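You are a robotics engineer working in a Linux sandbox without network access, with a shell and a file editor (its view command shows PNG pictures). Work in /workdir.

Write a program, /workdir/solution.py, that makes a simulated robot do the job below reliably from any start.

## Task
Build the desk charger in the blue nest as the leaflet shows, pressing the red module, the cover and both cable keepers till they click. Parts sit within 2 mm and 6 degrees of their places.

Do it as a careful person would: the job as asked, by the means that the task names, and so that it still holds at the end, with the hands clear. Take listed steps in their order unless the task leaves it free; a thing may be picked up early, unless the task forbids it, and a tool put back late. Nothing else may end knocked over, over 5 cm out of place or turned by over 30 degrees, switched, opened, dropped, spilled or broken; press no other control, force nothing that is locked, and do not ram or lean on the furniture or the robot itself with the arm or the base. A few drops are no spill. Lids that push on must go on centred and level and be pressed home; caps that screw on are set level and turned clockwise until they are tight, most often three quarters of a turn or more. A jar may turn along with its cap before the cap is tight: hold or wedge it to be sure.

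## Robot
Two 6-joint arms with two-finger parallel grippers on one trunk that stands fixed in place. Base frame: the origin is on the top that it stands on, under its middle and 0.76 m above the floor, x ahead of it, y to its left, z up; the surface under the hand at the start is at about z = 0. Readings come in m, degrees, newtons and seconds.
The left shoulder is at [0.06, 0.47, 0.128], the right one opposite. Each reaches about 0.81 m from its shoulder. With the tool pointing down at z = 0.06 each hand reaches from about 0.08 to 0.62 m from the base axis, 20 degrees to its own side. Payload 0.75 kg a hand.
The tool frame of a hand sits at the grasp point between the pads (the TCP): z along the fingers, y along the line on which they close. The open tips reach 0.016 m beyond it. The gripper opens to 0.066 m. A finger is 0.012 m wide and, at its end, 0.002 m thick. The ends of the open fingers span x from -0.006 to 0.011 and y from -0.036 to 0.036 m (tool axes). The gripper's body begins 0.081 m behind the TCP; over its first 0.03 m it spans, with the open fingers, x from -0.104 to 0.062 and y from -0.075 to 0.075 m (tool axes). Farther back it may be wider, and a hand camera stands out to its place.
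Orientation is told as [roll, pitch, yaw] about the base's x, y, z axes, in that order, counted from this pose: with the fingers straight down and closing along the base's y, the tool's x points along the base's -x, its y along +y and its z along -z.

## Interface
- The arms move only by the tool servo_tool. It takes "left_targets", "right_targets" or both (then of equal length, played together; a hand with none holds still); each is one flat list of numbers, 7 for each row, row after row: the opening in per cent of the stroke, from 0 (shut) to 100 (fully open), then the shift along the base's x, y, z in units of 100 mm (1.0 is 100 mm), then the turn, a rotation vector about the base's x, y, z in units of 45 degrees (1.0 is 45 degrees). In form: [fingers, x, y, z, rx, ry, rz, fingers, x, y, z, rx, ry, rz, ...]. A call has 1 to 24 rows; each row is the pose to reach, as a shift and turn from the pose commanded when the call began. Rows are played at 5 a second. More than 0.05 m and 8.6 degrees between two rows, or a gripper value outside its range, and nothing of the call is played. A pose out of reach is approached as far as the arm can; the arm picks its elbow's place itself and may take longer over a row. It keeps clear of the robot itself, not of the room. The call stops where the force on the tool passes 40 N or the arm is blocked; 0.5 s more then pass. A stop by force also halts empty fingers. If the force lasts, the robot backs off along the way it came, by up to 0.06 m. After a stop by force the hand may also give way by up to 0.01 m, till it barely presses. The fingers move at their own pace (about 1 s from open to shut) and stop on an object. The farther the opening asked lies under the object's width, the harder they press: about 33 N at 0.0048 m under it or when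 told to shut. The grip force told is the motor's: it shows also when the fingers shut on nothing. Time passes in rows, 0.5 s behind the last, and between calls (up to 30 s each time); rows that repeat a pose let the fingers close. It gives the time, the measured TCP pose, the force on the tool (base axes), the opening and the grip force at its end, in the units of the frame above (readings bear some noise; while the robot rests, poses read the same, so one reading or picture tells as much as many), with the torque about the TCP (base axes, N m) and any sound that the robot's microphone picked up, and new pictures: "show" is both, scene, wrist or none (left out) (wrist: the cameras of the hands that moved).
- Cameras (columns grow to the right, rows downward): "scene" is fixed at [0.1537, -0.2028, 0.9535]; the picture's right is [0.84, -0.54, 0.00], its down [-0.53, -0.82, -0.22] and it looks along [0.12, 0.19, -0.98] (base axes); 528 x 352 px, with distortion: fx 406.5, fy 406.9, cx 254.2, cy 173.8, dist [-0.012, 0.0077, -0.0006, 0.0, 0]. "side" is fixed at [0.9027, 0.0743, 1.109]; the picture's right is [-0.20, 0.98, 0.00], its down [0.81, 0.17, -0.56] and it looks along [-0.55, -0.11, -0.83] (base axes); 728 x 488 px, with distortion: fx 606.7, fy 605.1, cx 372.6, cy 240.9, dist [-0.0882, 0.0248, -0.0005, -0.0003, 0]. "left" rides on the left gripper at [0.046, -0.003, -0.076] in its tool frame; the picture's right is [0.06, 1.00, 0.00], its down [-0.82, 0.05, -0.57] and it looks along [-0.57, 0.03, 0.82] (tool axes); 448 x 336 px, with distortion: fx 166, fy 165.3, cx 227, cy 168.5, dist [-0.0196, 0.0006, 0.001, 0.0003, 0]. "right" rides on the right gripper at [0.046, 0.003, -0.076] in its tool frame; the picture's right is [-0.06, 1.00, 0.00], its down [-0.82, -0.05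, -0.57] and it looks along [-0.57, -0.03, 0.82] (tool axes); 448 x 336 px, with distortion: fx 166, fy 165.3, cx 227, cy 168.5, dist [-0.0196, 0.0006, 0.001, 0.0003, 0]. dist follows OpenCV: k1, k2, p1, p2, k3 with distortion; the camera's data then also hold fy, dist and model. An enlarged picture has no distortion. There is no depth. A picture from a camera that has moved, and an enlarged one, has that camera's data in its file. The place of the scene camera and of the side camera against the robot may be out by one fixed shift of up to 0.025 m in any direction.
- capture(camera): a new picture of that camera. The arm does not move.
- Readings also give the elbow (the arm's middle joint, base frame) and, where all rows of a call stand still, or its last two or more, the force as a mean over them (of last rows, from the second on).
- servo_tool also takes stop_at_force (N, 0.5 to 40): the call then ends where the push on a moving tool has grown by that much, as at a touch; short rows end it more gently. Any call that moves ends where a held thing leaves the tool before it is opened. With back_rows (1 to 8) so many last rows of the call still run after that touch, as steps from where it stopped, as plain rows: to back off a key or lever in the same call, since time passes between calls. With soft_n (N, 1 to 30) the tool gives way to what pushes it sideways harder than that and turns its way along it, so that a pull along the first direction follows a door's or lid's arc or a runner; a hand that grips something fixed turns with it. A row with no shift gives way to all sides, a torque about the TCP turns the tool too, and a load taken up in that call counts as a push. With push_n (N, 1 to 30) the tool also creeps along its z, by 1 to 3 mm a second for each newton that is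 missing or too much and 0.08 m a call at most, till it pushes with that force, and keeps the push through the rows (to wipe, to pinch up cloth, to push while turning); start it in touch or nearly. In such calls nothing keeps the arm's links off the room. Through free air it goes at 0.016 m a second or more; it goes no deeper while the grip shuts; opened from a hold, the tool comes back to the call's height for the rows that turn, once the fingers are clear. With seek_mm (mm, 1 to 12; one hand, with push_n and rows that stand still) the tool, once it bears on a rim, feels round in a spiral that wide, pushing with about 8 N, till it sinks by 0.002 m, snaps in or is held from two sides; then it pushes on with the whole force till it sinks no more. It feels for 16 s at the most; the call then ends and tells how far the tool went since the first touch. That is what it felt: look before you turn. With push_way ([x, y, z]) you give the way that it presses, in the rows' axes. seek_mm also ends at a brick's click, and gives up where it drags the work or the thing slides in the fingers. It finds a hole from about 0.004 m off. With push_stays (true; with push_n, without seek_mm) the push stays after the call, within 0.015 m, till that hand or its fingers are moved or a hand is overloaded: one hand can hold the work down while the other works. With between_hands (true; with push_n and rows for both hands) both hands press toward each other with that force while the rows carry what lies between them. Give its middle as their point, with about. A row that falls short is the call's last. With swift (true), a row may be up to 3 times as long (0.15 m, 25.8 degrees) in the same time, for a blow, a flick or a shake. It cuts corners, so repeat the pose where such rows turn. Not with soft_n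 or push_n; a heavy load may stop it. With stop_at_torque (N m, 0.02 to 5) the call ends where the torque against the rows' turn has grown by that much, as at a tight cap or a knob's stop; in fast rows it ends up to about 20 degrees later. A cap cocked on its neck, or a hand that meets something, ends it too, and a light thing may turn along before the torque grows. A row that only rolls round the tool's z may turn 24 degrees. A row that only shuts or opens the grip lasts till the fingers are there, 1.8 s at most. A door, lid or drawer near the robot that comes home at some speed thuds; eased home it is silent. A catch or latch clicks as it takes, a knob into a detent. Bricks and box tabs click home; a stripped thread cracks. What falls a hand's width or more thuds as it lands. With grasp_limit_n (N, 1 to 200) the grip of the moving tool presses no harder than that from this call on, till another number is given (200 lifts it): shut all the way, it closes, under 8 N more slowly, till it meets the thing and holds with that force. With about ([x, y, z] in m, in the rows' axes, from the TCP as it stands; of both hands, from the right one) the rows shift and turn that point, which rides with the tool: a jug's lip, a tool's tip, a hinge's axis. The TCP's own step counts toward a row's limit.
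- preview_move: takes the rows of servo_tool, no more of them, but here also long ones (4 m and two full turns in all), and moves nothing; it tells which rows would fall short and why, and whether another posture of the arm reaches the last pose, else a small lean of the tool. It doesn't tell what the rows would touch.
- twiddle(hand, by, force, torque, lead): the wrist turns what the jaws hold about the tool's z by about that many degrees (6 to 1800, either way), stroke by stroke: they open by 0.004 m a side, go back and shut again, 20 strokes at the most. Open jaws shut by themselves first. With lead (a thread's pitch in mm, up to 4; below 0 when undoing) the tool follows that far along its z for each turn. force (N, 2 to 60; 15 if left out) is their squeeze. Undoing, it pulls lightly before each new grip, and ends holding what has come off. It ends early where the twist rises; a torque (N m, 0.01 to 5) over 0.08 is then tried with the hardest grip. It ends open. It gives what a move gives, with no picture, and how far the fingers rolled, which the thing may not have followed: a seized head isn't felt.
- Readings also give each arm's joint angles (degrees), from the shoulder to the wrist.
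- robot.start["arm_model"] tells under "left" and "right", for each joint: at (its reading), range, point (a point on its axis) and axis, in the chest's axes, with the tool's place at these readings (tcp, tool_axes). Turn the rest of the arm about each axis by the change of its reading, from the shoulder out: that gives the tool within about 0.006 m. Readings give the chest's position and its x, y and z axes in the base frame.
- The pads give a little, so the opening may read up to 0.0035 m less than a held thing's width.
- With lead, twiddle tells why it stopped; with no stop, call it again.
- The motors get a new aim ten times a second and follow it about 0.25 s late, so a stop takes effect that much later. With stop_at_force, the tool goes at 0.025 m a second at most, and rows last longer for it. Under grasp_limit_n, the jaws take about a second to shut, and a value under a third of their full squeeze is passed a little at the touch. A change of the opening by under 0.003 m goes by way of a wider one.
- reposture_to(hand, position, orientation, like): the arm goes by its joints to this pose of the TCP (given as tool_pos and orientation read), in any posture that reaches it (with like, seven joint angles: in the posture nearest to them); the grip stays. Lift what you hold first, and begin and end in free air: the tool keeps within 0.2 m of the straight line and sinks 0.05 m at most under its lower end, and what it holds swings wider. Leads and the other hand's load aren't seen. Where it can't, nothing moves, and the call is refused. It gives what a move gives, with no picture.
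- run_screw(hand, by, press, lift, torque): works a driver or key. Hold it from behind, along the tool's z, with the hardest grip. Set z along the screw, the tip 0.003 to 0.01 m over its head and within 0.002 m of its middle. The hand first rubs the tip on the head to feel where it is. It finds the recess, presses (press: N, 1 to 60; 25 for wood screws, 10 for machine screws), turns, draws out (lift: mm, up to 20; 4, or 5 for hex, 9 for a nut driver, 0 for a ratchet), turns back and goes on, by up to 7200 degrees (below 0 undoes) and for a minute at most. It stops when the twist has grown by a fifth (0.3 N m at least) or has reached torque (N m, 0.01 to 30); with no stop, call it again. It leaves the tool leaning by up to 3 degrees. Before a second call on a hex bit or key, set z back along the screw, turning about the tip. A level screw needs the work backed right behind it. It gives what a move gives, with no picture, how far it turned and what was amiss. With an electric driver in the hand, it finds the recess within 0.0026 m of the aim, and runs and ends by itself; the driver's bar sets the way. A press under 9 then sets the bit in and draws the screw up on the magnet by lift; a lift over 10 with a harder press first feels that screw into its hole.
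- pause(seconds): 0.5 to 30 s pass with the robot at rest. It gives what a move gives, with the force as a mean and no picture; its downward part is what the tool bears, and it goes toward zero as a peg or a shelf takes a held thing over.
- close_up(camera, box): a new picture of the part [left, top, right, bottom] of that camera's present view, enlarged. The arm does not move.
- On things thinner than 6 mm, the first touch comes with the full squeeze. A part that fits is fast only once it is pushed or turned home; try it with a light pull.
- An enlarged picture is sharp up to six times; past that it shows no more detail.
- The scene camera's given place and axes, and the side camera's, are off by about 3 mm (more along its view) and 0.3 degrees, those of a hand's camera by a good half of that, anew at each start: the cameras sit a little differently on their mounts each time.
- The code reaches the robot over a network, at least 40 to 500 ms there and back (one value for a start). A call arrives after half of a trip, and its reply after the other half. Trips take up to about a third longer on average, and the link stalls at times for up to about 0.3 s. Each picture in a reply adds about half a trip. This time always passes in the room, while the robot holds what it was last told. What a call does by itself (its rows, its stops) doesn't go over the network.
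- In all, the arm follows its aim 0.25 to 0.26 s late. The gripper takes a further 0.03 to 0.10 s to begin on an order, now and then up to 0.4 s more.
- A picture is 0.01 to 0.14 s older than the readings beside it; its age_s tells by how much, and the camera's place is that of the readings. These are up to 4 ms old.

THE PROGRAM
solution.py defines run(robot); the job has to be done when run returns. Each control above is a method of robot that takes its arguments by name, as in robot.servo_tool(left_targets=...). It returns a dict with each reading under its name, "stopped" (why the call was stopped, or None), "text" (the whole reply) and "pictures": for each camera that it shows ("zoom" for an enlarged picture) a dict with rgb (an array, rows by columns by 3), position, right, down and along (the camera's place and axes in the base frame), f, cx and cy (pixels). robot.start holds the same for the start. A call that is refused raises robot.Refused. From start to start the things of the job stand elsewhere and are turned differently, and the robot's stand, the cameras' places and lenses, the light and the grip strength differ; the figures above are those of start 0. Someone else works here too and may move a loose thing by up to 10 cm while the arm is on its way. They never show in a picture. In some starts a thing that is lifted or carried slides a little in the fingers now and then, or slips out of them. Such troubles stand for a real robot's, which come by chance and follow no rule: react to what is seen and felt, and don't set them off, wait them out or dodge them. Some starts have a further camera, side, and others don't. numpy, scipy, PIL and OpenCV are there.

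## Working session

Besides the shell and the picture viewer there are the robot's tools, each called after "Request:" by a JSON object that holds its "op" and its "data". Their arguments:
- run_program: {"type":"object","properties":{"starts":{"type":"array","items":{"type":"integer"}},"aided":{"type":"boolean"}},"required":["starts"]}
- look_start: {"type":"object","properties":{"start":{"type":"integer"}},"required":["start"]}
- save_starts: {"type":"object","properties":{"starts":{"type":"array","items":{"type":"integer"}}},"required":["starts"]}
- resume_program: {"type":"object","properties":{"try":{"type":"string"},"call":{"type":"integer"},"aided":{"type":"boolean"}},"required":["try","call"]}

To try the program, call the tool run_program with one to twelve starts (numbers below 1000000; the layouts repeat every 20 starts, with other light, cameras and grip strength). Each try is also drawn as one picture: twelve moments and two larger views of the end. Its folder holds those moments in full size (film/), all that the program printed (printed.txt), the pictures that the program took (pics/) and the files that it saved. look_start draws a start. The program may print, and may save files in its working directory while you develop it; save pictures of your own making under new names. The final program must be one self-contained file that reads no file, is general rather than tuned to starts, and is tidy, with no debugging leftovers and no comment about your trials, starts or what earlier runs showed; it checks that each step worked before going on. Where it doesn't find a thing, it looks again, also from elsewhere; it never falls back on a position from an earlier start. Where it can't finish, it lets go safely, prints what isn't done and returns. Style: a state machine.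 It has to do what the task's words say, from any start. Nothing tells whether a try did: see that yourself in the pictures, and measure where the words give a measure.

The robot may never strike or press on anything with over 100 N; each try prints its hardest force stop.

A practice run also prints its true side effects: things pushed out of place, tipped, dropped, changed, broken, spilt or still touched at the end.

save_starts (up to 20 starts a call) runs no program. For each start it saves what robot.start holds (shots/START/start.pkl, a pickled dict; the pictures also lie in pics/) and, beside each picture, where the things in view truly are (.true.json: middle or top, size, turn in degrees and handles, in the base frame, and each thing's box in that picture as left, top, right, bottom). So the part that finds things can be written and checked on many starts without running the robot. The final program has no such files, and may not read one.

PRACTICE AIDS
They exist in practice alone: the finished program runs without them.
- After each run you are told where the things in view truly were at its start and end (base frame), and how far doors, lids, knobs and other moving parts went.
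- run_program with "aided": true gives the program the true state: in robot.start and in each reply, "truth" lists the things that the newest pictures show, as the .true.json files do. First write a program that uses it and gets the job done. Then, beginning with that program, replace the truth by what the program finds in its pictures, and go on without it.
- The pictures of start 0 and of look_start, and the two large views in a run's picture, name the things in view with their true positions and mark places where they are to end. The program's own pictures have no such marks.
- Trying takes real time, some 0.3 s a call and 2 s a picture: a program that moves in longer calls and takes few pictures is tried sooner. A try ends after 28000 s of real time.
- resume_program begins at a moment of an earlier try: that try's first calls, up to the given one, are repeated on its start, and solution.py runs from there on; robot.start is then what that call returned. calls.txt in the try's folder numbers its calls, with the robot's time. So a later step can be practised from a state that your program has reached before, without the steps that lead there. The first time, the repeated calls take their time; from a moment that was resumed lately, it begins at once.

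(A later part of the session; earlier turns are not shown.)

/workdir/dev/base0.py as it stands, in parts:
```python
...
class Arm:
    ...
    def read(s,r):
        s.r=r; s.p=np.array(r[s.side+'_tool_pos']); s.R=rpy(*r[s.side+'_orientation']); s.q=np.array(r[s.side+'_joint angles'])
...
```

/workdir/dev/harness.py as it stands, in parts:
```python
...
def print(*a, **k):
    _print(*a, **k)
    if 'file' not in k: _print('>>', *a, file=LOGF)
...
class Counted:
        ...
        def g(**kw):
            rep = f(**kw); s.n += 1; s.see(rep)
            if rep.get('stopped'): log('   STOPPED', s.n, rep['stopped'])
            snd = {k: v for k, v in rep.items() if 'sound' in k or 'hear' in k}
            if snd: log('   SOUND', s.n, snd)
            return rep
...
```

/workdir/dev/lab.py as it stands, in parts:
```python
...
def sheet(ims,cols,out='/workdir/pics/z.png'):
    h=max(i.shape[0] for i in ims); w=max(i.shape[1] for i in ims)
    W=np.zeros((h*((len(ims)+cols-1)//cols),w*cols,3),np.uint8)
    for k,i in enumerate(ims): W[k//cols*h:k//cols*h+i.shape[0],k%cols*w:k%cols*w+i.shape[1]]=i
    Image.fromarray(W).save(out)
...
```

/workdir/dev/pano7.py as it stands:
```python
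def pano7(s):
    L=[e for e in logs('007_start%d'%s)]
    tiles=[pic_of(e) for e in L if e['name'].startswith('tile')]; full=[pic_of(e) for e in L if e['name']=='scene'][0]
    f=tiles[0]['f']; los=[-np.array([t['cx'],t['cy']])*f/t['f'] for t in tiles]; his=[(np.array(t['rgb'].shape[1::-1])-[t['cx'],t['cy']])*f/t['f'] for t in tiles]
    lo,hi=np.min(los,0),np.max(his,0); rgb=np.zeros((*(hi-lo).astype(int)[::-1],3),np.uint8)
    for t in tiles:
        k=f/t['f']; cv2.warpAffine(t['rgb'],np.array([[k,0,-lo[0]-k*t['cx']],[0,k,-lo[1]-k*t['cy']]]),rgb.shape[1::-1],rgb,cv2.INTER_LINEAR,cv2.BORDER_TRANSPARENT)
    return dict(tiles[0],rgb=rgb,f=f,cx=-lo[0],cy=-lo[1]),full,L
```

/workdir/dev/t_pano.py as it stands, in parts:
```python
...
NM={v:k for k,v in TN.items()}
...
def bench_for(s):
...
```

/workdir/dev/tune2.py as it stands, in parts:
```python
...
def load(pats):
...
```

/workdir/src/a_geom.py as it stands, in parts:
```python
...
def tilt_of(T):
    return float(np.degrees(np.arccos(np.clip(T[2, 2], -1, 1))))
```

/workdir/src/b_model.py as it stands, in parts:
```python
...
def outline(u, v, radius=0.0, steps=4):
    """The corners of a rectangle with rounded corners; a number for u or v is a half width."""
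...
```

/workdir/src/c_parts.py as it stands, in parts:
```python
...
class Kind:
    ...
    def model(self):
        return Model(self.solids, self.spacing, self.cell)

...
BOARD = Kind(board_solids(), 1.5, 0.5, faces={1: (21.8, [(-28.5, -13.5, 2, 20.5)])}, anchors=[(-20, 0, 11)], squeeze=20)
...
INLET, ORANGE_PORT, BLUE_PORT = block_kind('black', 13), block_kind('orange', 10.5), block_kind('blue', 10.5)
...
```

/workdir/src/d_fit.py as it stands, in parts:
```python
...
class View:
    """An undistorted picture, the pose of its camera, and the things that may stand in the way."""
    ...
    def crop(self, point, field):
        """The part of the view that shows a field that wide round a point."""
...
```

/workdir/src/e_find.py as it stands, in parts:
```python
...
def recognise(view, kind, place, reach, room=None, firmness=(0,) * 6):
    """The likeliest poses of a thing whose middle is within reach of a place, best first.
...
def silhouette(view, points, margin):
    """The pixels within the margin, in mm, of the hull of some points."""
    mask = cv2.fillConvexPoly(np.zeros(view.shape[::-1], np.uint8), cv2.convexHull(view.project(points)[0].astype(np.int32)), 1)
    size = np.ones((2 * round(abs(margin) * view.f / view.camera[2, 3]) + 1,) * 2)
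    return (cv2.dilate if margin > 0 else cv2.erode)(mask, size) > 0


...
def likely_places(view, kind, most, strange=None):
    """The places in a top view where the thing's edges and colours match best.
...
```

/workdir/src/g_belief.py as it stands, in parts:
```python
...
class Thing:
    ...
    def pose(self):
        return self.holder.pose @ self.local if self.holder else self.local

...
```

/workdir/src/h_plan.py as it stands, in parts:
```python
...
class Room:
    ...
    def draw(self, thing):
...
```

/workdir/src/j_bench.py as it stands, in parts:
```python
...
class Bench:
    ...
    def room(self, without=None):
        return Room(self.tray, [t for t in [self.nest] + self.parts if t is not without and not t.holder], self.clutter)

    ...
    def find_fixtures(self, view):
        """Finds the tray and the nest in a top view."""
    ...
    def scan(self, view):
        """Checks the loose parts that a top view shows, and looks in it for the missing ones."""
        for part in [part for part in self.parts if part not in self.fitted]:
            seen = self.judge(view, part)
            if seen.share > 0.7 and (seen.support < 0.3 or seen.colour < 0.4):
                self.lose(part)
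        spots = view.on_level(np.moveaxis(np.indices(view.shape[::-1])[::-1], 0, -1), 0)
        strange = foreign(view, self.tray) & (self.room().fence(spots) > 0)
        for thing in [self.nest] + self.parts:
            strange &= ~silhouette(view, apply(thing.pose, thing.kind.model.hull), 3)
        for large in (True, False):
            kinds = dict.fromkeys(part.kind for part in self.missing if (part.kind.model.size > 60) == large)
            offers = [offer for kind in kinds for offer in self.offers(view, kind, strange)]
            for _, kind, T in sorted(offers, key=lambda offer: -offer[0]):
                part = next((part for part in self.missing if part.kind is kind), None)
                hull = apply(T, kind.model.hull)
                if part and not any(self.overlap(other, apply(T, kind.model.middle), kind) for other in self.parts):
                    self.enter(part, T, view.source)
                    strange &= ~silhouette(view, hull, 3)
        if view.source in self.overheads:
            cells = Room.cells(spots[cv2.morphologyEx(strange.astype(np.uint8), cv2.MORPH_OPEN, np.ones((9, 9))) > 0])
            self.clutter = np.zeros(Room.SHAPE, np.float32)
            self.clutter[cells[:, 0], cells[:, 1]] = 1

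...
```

```bash
cd /workdir; sed -i 's/for large in (True, False):/for large in (True, False, False):/' src/j_bench.py; cat > /tmp/b.py <<'E'
exec(open('/workdir/dev/t_pano.py').read())
b,v,e=bench_for(8); b.find_fixtures(v); v.camera=v.source.pose@v.mount
off=b.nest.middle-np.array(e['truth']['assembly nest'][0]['centre'])*1000; print(off); off[2]=0; ims=[]
for k in (BOARD,INLET):
    t=e['truth'][NM[k]][0]; c=np.array(t['centre'])*1000+off
    print(c,likely_places(v,k,4))
    w=v.crop(c,k.model.size+40); F=recognise(w,k,c,10,b.room(),(0,0,1,.2,.2,0))[0]
    ims.append(draw(w,k.model,F.T,'s%.2f c%.2f %.2f t%.0f/%.0f'%(F.support,F.colour,F.score,tilt_of(F.T),t['tilt']),1.8))
sheet(ims,6)
E
python /tmp/b.py
```

```text
[12.485 -7.219 -0.503]
[376.485 119.781  23.   ] [array([381.226, 116.413,  11.312]), array([ 361.546, -341.515,   11.312]), array([ 287.101, -324.674,   11.312]), array([ 256.196, -390.697,   11.312])]
[360.485 224.781  23.   ] [array([446.211, 266.017,  11.25 ]), array([364.986, 223.555,  11.25 ]), array([519.117, 142.332,  11.25 ]), array([ 211.755, -162.292,   11.25 ])]
```

View /workdir/pics/z.png

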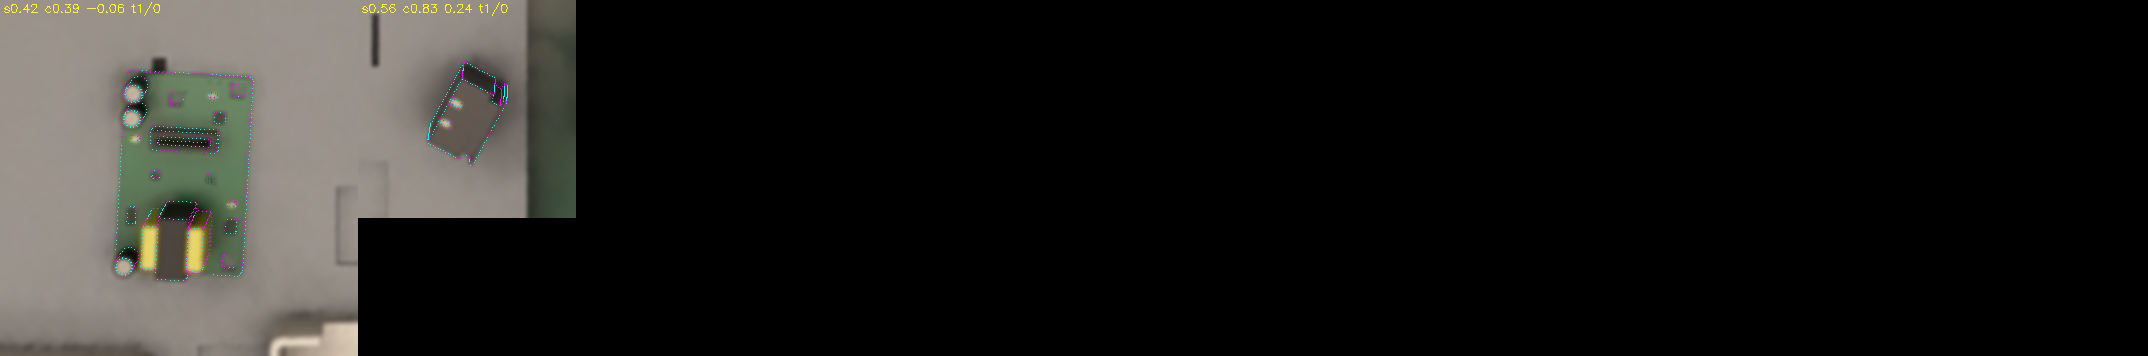

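```bash
cd /workdir; cat > /tmp/b.py <<'E'
exec(open('/workdir/dev/t_pano.py').read())
out=[]
for s in list(range(20,37))+[0,3,8,14]:
    b,v,e=bench_for(s); c=np.array(e['truth']['kit tray'][0]['centre'])*1000 if 'kit tray' in e['truth'] else None
    if c is None: continue
    m=silhouette(v,c+np.c_[outline((-75,10),150),np.zeros(4)],0); t=np.median(v.rgb[m],0)
    m=silhouette(v,np.c_[outline((90,280),300),np.zeros(4)],0); g=np.median(v.rgb[m],0)
    out.append([s,t[0]/t[1],t[2]/t[1],t[1],g[0]/g[1],g[2]/g[1]])
out=np.array(out); print(out.T.round(2))
H=[]
for f in sorted(glob.glob('/workdir/runs/01[1-9]*/v/*.pkl')):
    d=pickle.load(open(f,'rb')); T=d['things'][0][1]
    if 250<d['camera'][2,3] and np.linalg.norm(d['camera'][:2,3]-T[:2,3])<110:
        v=View(dict(rgb=np.array(Image.open(f[:-4]+'.png')),f=d['f'],cx=d['centre'][0],cy=d['centre'][1]),d['camera'])
        m=silhouette(v,T[:3,3]+np.c_[outline((-75,10),150),np.zeros(4)+12],0); t=np.median(v.rgb[m],0); H.append([t[0]/t[1],t[2]/t[1],t[1]])
print(np.array(H).T.round(2))
E
python /tmp/b.py
```

```text
[[ 20.    21.    22.    23.    24.    25.    26.    27.    28.    29.    30.    31.    32.    33.    34.    35.    36.     0.     8.    14.  ]
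 [  0.98   0.96   1.01   1.01   0.95   0.95   0.98   1.03   1.01   1.01   0.98   1.     0.96   1.     1.02   0.96   0.97   0.97   1.05   0.97]
 [  1.03   1.02   1.02   0.98   1.     1.06   1.     0.98   1.01   1.01   0.99   1.02   1.04   1.01   1.01   0.97   1.05   1.06   0.95   0.99]
 [160.16 170.27 155.89 172.44 162.95 171.48 158.67 170.18 154.22 158.18 159.86 161.91 186.51 194.84 200.72 161.28 168.15 155.4  145.29 190.8 ]
 [  0.8    0.6    0.73   0.83   0.74   0.73   0.64   0.8    0.72   0.74   0.76   0.7    0.7    0.74   0.78   0.73   0.78   0.71   0.68   0.62]
 [  0.95   0.78   0.85   0.89   0.87   0.91   0.78   0.86   0.82   0.84   0.85   0.82   0.86   0.83   0.86   0.83   0.92   0.91   0.73   0.77]]
[[  0.96   0.96   0.98   0.98   0.97   0.98   0.97   0.96   0.99   0.99   1.02   1.02   0.98   0.98   0.96   0.94   0.99]
 [  1.03   1.02   1.02   1.01   1.02   1.02   1.01   1.03   1.04   1.04   0.99   1.01   1.02   1.01   1.08   1.09   1.04]
 [195.86 192.77 188.72 199.25 190.72 188.39 201.35 197.7  164.95 175.11 150.1  159.01 188.52 200.25 172.4  152.94 165.06]]
```

```bash
cd /workdir && wc -l src/*.py dev/*.py && ls runs | tail -5 && cat dev/mk.py dev/harness.py dev/lg.sh
```

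```text
   100 src/a_geom.py
   187 src/b_model.py
   142 src/c_parts.py
   248 src/d_fit.py
   170 src/e_find.py
   196 src/f_arm.py
   196 src/g_belief.py
   263 src/h_plan.py
   351 src/j_bench.py
   406 src/k_job.py
    78 dev/base0.py
    45 dev/cad.py
    68 dev/cad2.py
    45 dev/cad_bak1.py
    38 dev/cal.py
    13 dev/data7.py
     9 dev/e1.py
    76 dev/e2.py
    36 dev/e3.py
    38 dev/e4.py
    25 dev/e5.py
    38 dev/e6.py
    29 dev/e7.py
     7 dev/ed.py
   127 dev/harness.py
    48 dev/lab.py
    11 dev/mk.py
    13 dev/mont.py
     8 dev/pano7.py
    33 dev/t3.py
     8 dev/t6.py
     5 dev/t7.py
    29 dev/t_fit.py
    22 dev/t_pano.py
    20 dev/t_plan.py
    12 dev/t_rec.py
    18 dev/t_scan.py
    68 dev/tune.py
    93 dev/tune2.py
    45 dev/x1.py
    55 dev/x2.py
    16 dev/x3.py
  3435 total
021_start35
021_start36
021_start37
021_start38
021_start39
# usage: mk.py [final] | key=value ...
import sys,glob,json
code=''.join(open(f).read() for f in sorted(glob.glob('/workdir/src/*.py')))
if sys.argv[1:]!=['final']:
    cfg={}
    for a in sys.argv[1:]:
        k,v=a.split('='); cfg[k]=int(v) if v.lstrip('-').isdigit() else v
    if 'resume' in cfg: cfg['resume']=glob.glob('/workdir/runs/'+cfg['resume'])[0]; print(cfg['resume'])
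    code+='\nCONFIG = %r\n'%cfg+open('/workdir/dev/harness.py').read()
    if 'extra' in cfg: code+=open('/workdir/dev/'+cfg['extra']).read()
compile(code,'solution.py','exec'); open('/workdir/solution.py','w').write(code)


# ================= development harness (not part of the final program)
import pickle, os, sys, time, io, json, traceback
from PIL import Image
np.set_printoptions(precision=2, suppress=True, linewidth=200)

LOGF = open('log.txt', 'w', buffering=1)
def log(*a): print(*a, file=LOGF)
_print = print
def print(*a, **k):
    _print(*a, **k)
    if 'file' not in k: _print('>>', *a, file=LOGF)
KINDS = {k: v for k, v in globals().items() if isinstance(v, Kind)}; KINDS.update(FP=FINGERS[1], FM=FINGERS[-1])
KNAME = {id(v): k for k, v in KINDS.items()}
def nm(t): return KNAME.get(id(t.kind), 'cam')
class Counted:
    def __init__(s, r): s.r, s.n, s.start, s.Refused, s.truth, s.pics, s.clock = r, 0, r.start, r.Refused, {}, 0, 0; s.see(r.start)
    def see(s, rep):
        s.clock = rep.get('clock', s.clock); s.last = rep
        names = {t['name'] for t in rep.get('truth', [])}
        for n in names: s.truth[n] = [t for t in rep['truth'] if t['name'] == n]
    def __getattr__(s, k):
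        f = getattr(s.r, k)
        def g(**kw):
            rep = f(**kw); s.n += 1; s.see(rep)
            if rep.get('stopped'): log('   STOPPED', s.n, rep['stopped'])
            snd = {k: v for k, v in rep.items() if 'sound' in k or 'hear' in k}
            if snd: log('   SOUND', s.n, snd)
            return rep
        return g
def overlay(view, thing, T, ok):
    if not hasattr(view, 'im'): return
    c = Contour(view, thing.kind.model, T, 1500)
    if len(c.index) > 5:
        c.lay(T); c.search(4)
        for p, v in zip(c.pixels, c.support()):
            x, y = int(round(p[0])), int(round(p[1]))
            if 0 <= x < view.im.shape[1] and 0 <= y < view.im.shape[0]: view.im[y, x] = ((0, 255, 255) if v > 0.35 else (255, 0, 255)) if ok else (255, 0, 0)
    Image.fromarray(view.im).save(view.name + 'o.png')
def wrap(cls, name):
    def deco(f):
        old = getattr(cls, name)
        def new(*a, **k): return f(old, *a, **k)
        new.__name__ = name
        setattr(cls, name, new)
    return deco
os.makedirs('v', exist_ok=True)
@wrap(Camera, 'close_up')
def _(old, cam, *a):
    p = old(cam, *a); ROBOT.pic = p; return p
@wrap(Bench, 'picture')
def _(old, b, point, field):
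    v = old(b, point, field); v.name = 'v/%04d' % ROBOT.n; v.im = np.clip(ROBOT.pic['rgb'], 0, 255).astype(np.uint8); Image.fromarray(v.im).save(v.name + '.png')
    with open(v.name + '.pkl', 'wb') as f:
        pickle.dump(dict(f=v.f, centre=v.centre, camera=v.camera, tool=b.arm.pose, width=b.arm.width, side=b.arm.side, q=b.arm.joints,
                         things=[(nm(t), t.pose, bool(t.holder), t in b.fitted.values()) for t in [b.tray, b.nest] + b.parts], truth=ROBOT.last.get('truth')), f)
    return v
SEEN = []
@wrap(Belief, 'sight')
def _(old, *a, **k):
    r = old(*a, **k); SEEN.append(r); return r
@wrap(Belief, 'surprise')
def _(old, *a):
    r = old(*a); Belief.last = r; return r
@wrap(Bench, 'track')
def _(old, b, view, thing, *a, **k):
    SEEN.clear(); Belief.last = -1
    before = thing.pose
    ok = old(b, view, thing, *a, **k)
    T = max(SEEN, key=lambda r: r[1])[0]
    log('   track', getattr(view, 'name', 'v/top')[2:], nm(thing), 'OK' if ok else 'NO', 'sup', np.array([r[1] for r in SEEN]), 'inn', gap(T, before), 'z %.1f' % Belief.last)
    overlay(view, thing, T, ok)
    return ok
@wrap(Bench, 'adopt')
def _(old, b, view, thing, T):
    old(b, view, thing, T); overlay(view, thing, T, True)
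    log('   adopt', view.name[2:], nm(thing), thing.middle, 'yaw %.1f tilt %.1f' % (yaw_of(T), tilt_of(T)))
@wrap(Arm, 'follow')
def _(old, arm, way, free=True, **k):
    q0 = arm.joints; r = old(arm, way, free, **k)
    log('     mv', ROBOT.n, arm.side[0], 'free' if free else 'cont', 'to', arm.pose[:3, 3], 'miss', gap(arm.pose, arm.true_pose(np.array(way[-1])))[:3], 'F', arm.force, 'w %.1f' % arm.width)
    if not r: MOVES.write(json.dumps([arm.side, list(q0), list(way[-1]), list(arm.joints), list(arm.inverse(arm.command)), list(arm.friction), len(way), free, list(arm.force), list(ROBOT.last[arm.side + '_ft_torque'])]) + '\n')
    return r
MOVES = open('moves.txt', 'w', buffering=1)
@wrap(Job, 'misfit')
def _(old, job, *a):
    r = old(job, *a); log('   misfit', r); return r
@wrap(Job, 'choose')
def _(old, job):
    r = old(job); p = job.plan
    if r.__name__ != 'pick': return r
    log('   plan %.2f' % p.cost, p.arm.side, 'w', p.width, 'final' if p.final else 'stage', 'lean %.0f/%.0f' % (180 - tilt_of(job.part.pose @ p.grip), 180 - tilt_of(p.goal @ p.grip)), 'tip', apply(p.grip, TIP), 'goal', p.goal[:3, 3])
    return r
@wrap(Camera, 'panorama')
def _(old, cam, *a):
    v = old(cam, *a); ROBOT.pano = 'v/%04d' % ROBOT.n; Image.fromarray(np.clip(v.picture['rgb'], 0, 255).astype(np.uint8)).save(ROBOT.pano + 'p.jpg', quality=92); return v
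@wrap(Bench, 'enter')
def _(old, b, part, T, cam):
    old(b, part, T, cam); log('   enter', nm(part), part.middle.round(0), 'yaw %.0f tilt %.0f' % (yaw_of(T), tilt_of(T)))
@wrap(Bench, 'lose')
def _(old, b, part):
    old(b, part); log('   lose', nm(part), part.middle.round(0))
@wrap(Bench, 'find_nest')
def _(old, b, *a):
    T = b.nest.pose; old(b, *a); log('   nest', b.nest.middle, 'moved', gap(b.nest.pose, T))
@wrap(Arm, 'bear_down')
def _(old, arm, p, f):
    r = old(arm, p, f); log('   bear', f, arm.pose[:3, 3], 'F', arm.force); return r
def run(robot):
    global ROBOT
    ROBOT = Counted(robot)
    t0 = time.time()
    def spy(name):
        old = getattr(Job, name)
        def new(job):
            log('STATE', ROBOT.n, job.step.name, name, 't=%.0f real=%.0f' % (ROBOT.clock, time.time() - t0))
            if len(job.bench.fitted) >= CONFIG.get('until', 99) or time.time() - t0 > CONFIG.get('limit', 3000): return None
            return old(job)
        new.__name__ = name
        setattr(Job, name, new)
    for name in STATES: spy(name)
    job = Job(ROBOT)
    try: job.run()
    except Exception: print(traceback.format_exc()[-900:])
    print('END done', len(job.bench.fitted), 'calls', ROBOT.n, 't=%.0f real=%.0f cpu=%.0f' % (ROBOT.clock, time.time() - t0, time.process_time()))
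STATES = 'survey find choose pick carry put_down align insert press check accept recover review finish give_up search inspect'.split()
#!/bin/bash
# lg.sh run from_call lines
awk -v n=$2 '/^STATE/ && $2>=n {c=1} c' /workdir/runs/$1/log.txt | grep -v "^left\|^right\|^chest" | sed -E 's/ +/ /g; s/\[ /[/g; s/ \]/]/g' | cut -c1-${4:-130} | head -${3:-40}
```

```bash
cd /workdir && cat src/k_job.py
```

```text
# ---------------------------------------------------------------- the job

class Pecks:
    """Chooses where to try a hole next, from where the part has landed in vain."""

    GRID = np.stack(np.mgrid[-3:3.01:0.15, -3:3.01:0.15], -1)

    def __init__(self):
        self.odds = np.exp(-np.linalg.norm(self.GRID, axis=2) / 0.45)

    def aim(self):
        chance = cv2.GaussianBlur(self.odds, (0, 0), 3)
        return np.r_[self.GRID[np.unravel_index(chance.argmax(), chance.shape)], 0]

    def missed(self, landing):
        self.odds *= 1 - 0.8 * np.exp(-(np.abs(self.GRID - landing[:2]).max(2) / 0.55) ** 4)


class Job:
    """The state machine. Each state is a method that returns the next one."""

    SQUEEZE, MOST_TROUBLES, MOST_PICKS = 28, 10, 14

    def __init__(self, robot):
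        self.bench = Bench(robot)
        self.part = self.plan = self.origin = None
        self.troubles, self.picks = collections.Counter(), collections.Counter()
        self.spoilt, self.clicked, self.looks, self.reach, self.shaken = [], set(), 0, 14, False
        self.state = self.withdraw

    def run(self):
        while self.state:
            try:
                self.state = self.state()
            except Trouble as trouble:
                print(f'{self.step.name}: {trouble}')
                self.troubles[self.step.name] += 1
                self.state = self.after_trouble()

    def after_trouble(self):
        if self.state in (self.give_up, self.finish):
            return self.report
        if self.troubles[self.step.name] > self.MOST_TROUBLES:
            return self.give_up
        return self.state if self.state in (self.withdraw, self.survey) else self.recover

    @property
    def left(self):
        return [step for step in STEPS if step.name not in self.bench.fitted]

    @property
    def step(self):
        return (self.left or STEPS[-1:])[0]

    def base(self, step):
        return self.bench.fitted.get(step.base, self.bench.nest)

    def seats(self, step):
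        base = self.base(step)
        return [base.pose @ twin @ step.seat for twin in (NEST.twins if base.kind is NEST else [np.eye(4)])]

    def seat(self, step=None, part=None):
        """The part's seat, turned as near to the part as it may be."""
        step, part = step or self.step, part or self.part
        T = self.plan.goal if part.holder and self.plan.final else part.pose
        return min((twin_near(step.kind, seat, T) for seat in self.seats(step)), key=lambda seat: angle(seat @ inv(T)))

    def misfit(self, step=None, part=None):
        """The step from the seat to the part, in the seat's axes."""
        part = part or self.part
        seat, middle = self.seat(step, part), shift(*part.kind.model.middle)
        return both(seat).T @ gap(part.pose @ middle, seat @ middle)

    def sits(self, step=None, part=None, high=0.0):
        """Whether the part is believed to be in its seat, or at most that much over it."""
        misfit, round_part = self.misfit(step, part), (part or self.part).kind is GUIDE
        misfit[2] -= np.clip(misfit[2], 0, high)
        return np.linalg.norm(misfit[:3]) < 1.8 and np.linalg.norm(misfit[3:6 - round_part]) < 5.5

    def tool_for(self, T):
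        """The tool's pose that puts the held part at T."""
        return T @ inv(self.part.local)

    def withdraw(self):
        """Takes both arms out of the fixed cameras' view."""
        for arm in self.bench.arms:
            arm.anchor()
            if abs(arm.joints[0]) < 140:
                arm.follow([arm.joints - (0, 4, 0, 0, 0, 0), arm.folded(max(abs(arm.joints[0]), 50)), arm.folded(150)])
        return self.survey

    def survey(self):
        bench = self.bench
        camera = bench.overheads[self.troubles[self.step.name] % len(bench.overheads)]
        view = camera.panorama(bench.robot, WORK_AREA, 1.5)
        bench.find_fixtures(view)
        view = bench.balance(view)
        bench.use(bench.nearest_arm(bench.nest.middle))
        bench.scan(view)
        return self.find

    def find(self):
        """Measures the next part with the hand's camera."""
        bench, step = self.bench, self.step
        rivals = [part for part in bench.loose() if part.kind is step.kind]
        if not rivals:
            return self.search
        self.part = part = self.part if self.part in rivals else rivals[0]
        place, reach, self.reach = part.middle, self.reach, 14
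        bench.use(bench.nearest_arm(place))
        if not bench.locate(part, place, reach):
            bench.refuted.append((part.kind, place))
            bench.lose(part)
            return self.search
        self.looks = 0
        if self.sits(high=step.sink - 0.5 if step.press else 0):
            return self.press if step.press and part not in self.clicked else self.accept
        return self.choose

    def search(self):
        """Looks for the next part from one more place."""
        bench, number = self.bench, self.looks
        self.looks += 1
        if number == 2:
            part = next(part for part in bench.missing if part.kind is self.step.kind)
            bench.enter(part, part.kind.resting(np.eye(3), bench.nest.middle, NEST_FLOOR), bench.nest)
            self.part, self.reach = part, 65
            return self.find
        view = bench.overview(max(number - 2, 0) if number > 1 else 0)
        if view is None:
            self.looks = 0
            self.troubles[self.step.name] += 4
            raise Trouble('it is nowhere to be seen')
        if view.source in bench.overheads:
            bench.find_nest(view, 160)
        bench.scan(view)
        return self.find

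    def choose(self):
        bench, part, step = self.bench, self.part, self.step

        def penalties(arm, tools):
            cost = np.full(len(tools), 0.0 if arm is bench.arm else 0.4)
            for tool in self.spoilt:
                cost += 1.5 * (np.linalg.norm(tools[:, :3, :3] - tool[:3, :3], axis=(1, 2)) < 0.5)
            return cost

        self.picks[step.name] += 1
        if self.picks[step.name] > self.MOST_PICKS:
            return self.give_up
        self.plan = plan_transfer(bench.arms, part.kind, part.pose, self.seats(step), bench.room(without=part), penalties)
        if self.plan is None:
            raise Trouble('there is no way to take hold of it')
        bench.use(self.plan.arm)
        return self.pick

    def pick(self):
        bench, part, plan = self.bench, self.part, self.plan
        arm, size = bench.arm, part.kind.model.size

        def above(height):
            tool = part.pose @ plan.grip
            return shift(*unit(Z - tool[2, 1] * tool[:3, 1]) * height) @ tool

        arm.opening = min(plan.width + PICK_SPARE, Arm.STROKE)
        bench.go(above(32))
        if not bench.track(bench.picture(part.middle, 1.1 * size + 12), part, sliding(2, 3)):
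            raise Trouble('it is no longer where it was seen')
        self.origin = part.pose
        self.spoilt.append(above(0))
        arm.glide(above(16), 5)
        arm.settle(above(16), (1.5, 1.5, 3), 2)
        arm.glide(above(0), 3)
        arm.settle(above(0), (1.2, 1.2, 0.7), 3)
        arm.grip(0, grasp_limit_n=self.SQUEEZE)
        if not -4 < arm.width - plan.width < 2.5:
            arm.grip(plan.width + PICK_SPARE)
            raise Trouble('the fingers did not close on it as planned')
        bench.belief.hand(part, arm)
        self.clicked.discard(part)
        self.centre_in_pads(np.array([0.4, 2, 0.3, 4, 1.5, 4]))
        arm.glide(raised(arm.pose, 12), 4, free=False)
        arm.glide(raised(arm.pose, 22))
        self.check_hold(bench.picture(part.middle, 1.1 * size + 10))
        self.spoilt.pop()
        return self.carry

    def centre_in_pads(self, slack):
        """Takes in that the pads have moved the part by about the slack, and hold it square between them."""
        part, belief = self.part, self.bench.belief
        belief.loosen([part], slack)
        closing = part.local[:3, :3] @ self.plan.grip[:3, 1]
        grip = self.plan.grip[:3, 3] + self.plan.grip[:3, :3] @ TIP
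        R = aligning(closing, Y) @ part.local[:3, :3]
        square = pose(R, apply(part.local, grip) * (1, 0, 1) - R @ grip)
        belief.assume(part, Thing(None, np.eye(4), part.holder), part.holder.pose @ square, (ANY, 0.25, ANY, 1.5, ANY, 1.0))

    def holding(self):
        return bool(self.part and self.part.holder) and self.bench.arm.width > self.plan.width - 5

    def check_hold(self, view):
        if not self.holding():
            raise Trouble('it has slipped out of the fingers')
        if not self.bench.track(view, self.part, np.array([3, 0.2, 4, 1.5, 7, 1.5]), need=0.35):
            raise Trouble('it is not in the fingers as it should be')

    def carry(self):
        goal = self.seat() if self.plan.final else self.plan.goal
        self.bench.go(self.tool_for(raised(goal, 26 + self.step.sink * self.plan.final)))
        return self.align if self.plan.final else self.put_down

    def put_down(self):
        bench, part, goal = self.bench, self.part, self.plan.goal
        try:
            self.check_hold(bench.picture(part.middle, 1.1 * part.kind.model.size + 10))
        except Trouble:
            if not self.holding():
                raise
        bench.arm.glide(self.tool_for(raised(goal, 4)), 5, free=False)
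        bench.arm.glide(self.tool_for(raised(goal, -1)), 1.5, free=False)
        self.let_go(PICK_SPARE)
        self.reach = 18
        return self.review if self.shaken else self.find

    def let_go(self, spare):
        bench, arm = self.bench, self.bench.arm
        bench.belief.hand(self.part, None)
        arm.grip(self.plan.width + spare)
        arm.glide(raised(arm.pose, 12), 3, free=False)
        arm.glide(raised(arm.pose, 16))

    def look_at_seat(self, margin):
        """Measures the held part and the work in one picture."""
        model, seat = self.part.kind.model, self.seat()
        view = self.bench.picture((self.part.middle + apply(seat, model.middle)) / 2, max(0.9 * model.size, 45) + margin)
        self.check_hold(view)
        if not self.bench.track_work(view):
            raise Trouble('its place is not where it was')

    def align(self):
        self.look_at_seat(85)
        self.bench.arm.glide(self.tool_for(raised(self.seat(), self.step.sink + 4)), 5)
        self.look_at_seat(40)
        return self.insert

    def insert(self):
        """Lowers the part again and again till it goes in, and pushes it home."""
        bench, step, arm, pecks = self.bench, self.step, self.bench.arm, Pecks()
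        clicks = bench.robot.clicks

        def over_seat(height):
            return self.tool_for(self.seat() @ shift(*pecks.aim() + height * Z))

        for count in range(1, 25):
            arm.glide(over_seat(step.sink + 2.5), 2, free=False)
            arm.settle(over_seat(step.sink + 2.5), (0.6, 0.6, 1.5), 1)
            arm.glide(over_seat(step.sink - 3.5), 1, free=False)
            if not self.holding():
                raise Trouble('it has slipped out of the fingers')
            landing = self.misfit()
            entered = landing[2] < step.sink - 1.2 or bench.robot.clicks > clicks
            if entered:
                arm.glide(self.tool_for(raised(self.seat(), -1)), 1.5, free=False)
                for force in (4, 9, 15) if step.press else (3,):
                    if bench.robot.clicks == clicks:
                        arm.bear_down(TIP, force)
            if step.press and bench.robot.clicks > clicks:
                self.clicked.add(self.part)
                self.let_go(SEAT_SPARE)
                return self.check
            if entered or count % 3 == 0:
                bench.belief.loosen([self.part], np.array([0.2, 0.1, 0.4, 0.5, 1, 0.5]))
                bench.shake_work()
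                self.look_at_seat(40)
                if self.misfit()[2] < (step.sink - 1.2 if step.press else 1.2):
                    self.let_go(SEAT_SPARE)
                    return self.check
            pecks.missed(landing)
        self.spoilt.append(self.origin @ self.plan.grip)
        raise Trouble('it does not go in')

    def press(self):
        """Pushes the part with the shut fingers till it clicks."""
        bench, arm, part = self.bench, self.bench.arm, self.part
        self.picks[self.step.name] += 1
        point, clicks = apply(part.pose, self.step.press), bench.robot.clicks
        heading, leans = np.degrees(np.arctan2(*(point - arm.shoulder)[1::-1])), np.repeat((0, 8, 16, 24), 2)
        R = np.array([rot(Z * heading) @ rot(Y * -lean) @ rot(Z * (yaw_of(part.pose) - heading + 90 + 180 * k)) @ DOWN
                      for k, lean in enumerate(leans)])
        tools = pose(R, point - R @ TIP)
        tool = tools[(arm.strain(tools) + (leans / 16) ** 2 + np.abs(arm.aim(tools) - arm.joints)[:, 5] / 400).argmin()]
        arm.opening = 0
        bench.go(raised(tool, 15))
        arm.glide(raised(tool, 3), 4)
        arm.settle(raised(tool, 3), (0.6, 0.6, 1.5), 2)
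        arm.glide(raised(tool, -2), 1.5, free=False)
        for force in (5, 10, 16, 22, 28):
            if bench.robot.clicks > clicks or arm.bear_down(TIP, force):
                break
        if bench.robot.clicks > clicks:
            self.clicked.add(part)
        arm.glide(raised(tool, 8), 3, free=False)
        arm.opening = Arm.STROKE
        arm.glide(raised(tool, 30))
        self.measure()
        if not self.sits() or (part not in self.clicked and self.misfit()[2] > 0.7):
            return self.choose
        return self.accept

    def measure(self):
        """Measures the part against the work from two sides."""
        bench, part, views, seen = self.bench, self.part, [], []
        bench.belief.loosen([part], spread(0.7, 1.5))
        bench.shake_work()
        for _ in range(2):
            views.append(bench.view_of(part.middle, 125 + 0.4 * part.kind.model.size, max(part.kind.model.size, 50) + 35, views))
            if not bench.track_work(views[-1]):
                raise Trouble('the work is not where it was')
            seen.append(bench.track(views[-1], part, spread(1.5, 4), need=0.35))
        if not any(seen):
            raise Trouble('it is not where it was let go')

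    def check(self):
        step = self.step
        self.measure()
        if step.press and self.part not in self.clicked and self.sits(high=step.sink - 0.5):
            return self.press
        if not self.sits():
            raise Trouble('it does not sit in its place')
        return self.accept

    def accept(self):
        bench, step = self.bench, self.step
        bench.belief.assume(self.part, self.base(step), self.seat(), (0.5, 0.5, 0.3, 0.5, 0.5, 10 if step.kind is GUIDE else 1))
        bench.fitted[step.name] = self.part
        self.part, self.spoilt = None, []
        return self.inspect if self.step.kind is COVER or not self.left else self.find

    def inspect(self):
        """Makes sure that the fitted parts which can be seen still sit in their places."""
        bench, views = self.bench, []
        shut = 'top cover' in bench.fitted
        doubtful = [step for step in STEPS[8 * shut:] if step.name in bench.fitted]
        while doubtful and len(views) < 3:
            views.append(bench.view_of(bench.nest.middle + 20 * Z, 150, 140, views))
            if not bench.track_work(views[-1]):
                raise Trouble('the work is not where it was')
            doubtful = [step for step in doubtful if not self.confirmed(views[-1], step)]
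        for step in doubtful[:1]:
            print(f'{step.name}: it may have come loose')
            self.troubles[step.name] += 1
            if self.troubles[step.name] <= 3 and not any(other.base == step.name for other in STEPS if other.name in bench.fitted):
                self.part = bench.fitted.pop(step.name)
        return self.find if self.left else self.finish

    def confirmed(self, view, step):
        part = self.bench.fitted[step.name]
        self.bench.belief.loosen([part], spread(0.1, 0.3))
        return self.bench.track(view, part, need=0.3) and self.sits(step, part)

    def recover(self):
        """Lifts the hand clear; what it still holds goes back to where it came from."""
        bench, arm, part = self.bench, self.bench.arm, self.part
        self.shaken = True
        if part and part.holder and not self.holding():
            bench.belief.hand(part, None)
            part.local = part.kind.resting(part.local[:3, :3], part.middle, float(bench.room(without=part).height(part.middle)))
            self.reach = 45
        if arm.pose[2, 3] < 110:
            arm.glide(raised(arm.pose, 30), 4, free=False)
        if self.holding():
            self.plan = self.plan._replace(goal=self.origin, final=False)
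            return self.carry
        return self.review

    def review(self):
        """Finds the nest and the loose things anew."""
        bench = self.bench
        view = bench.overview(0)
        bench.find_nest(view, 160)
        bench.scan(view)
        bench.use(bench.nearest_arm(bench.nest.middle))
        bench.find_nest()
        self.shaken = False
        return self.inspect

    def give_up(self):
        if self.holding():
            self.bench.go(self.tool_for(raised(self.origin, 25)))
            self.bench.arm.glide(self.tool_for(self.origin), 3, free=False)
            self.let_go(PICK_SPARE)
        return self.finish

    def finish(self):
        for arm in self.bench.arms:
            self.bench.park(arm)
        return self.report

    def report(self):
        print('Not fitted: ' + ', '.join(step.name for step in self.left) if self.left else 'The charger is built.')


def run(robot):
    Job(robot).run()
```

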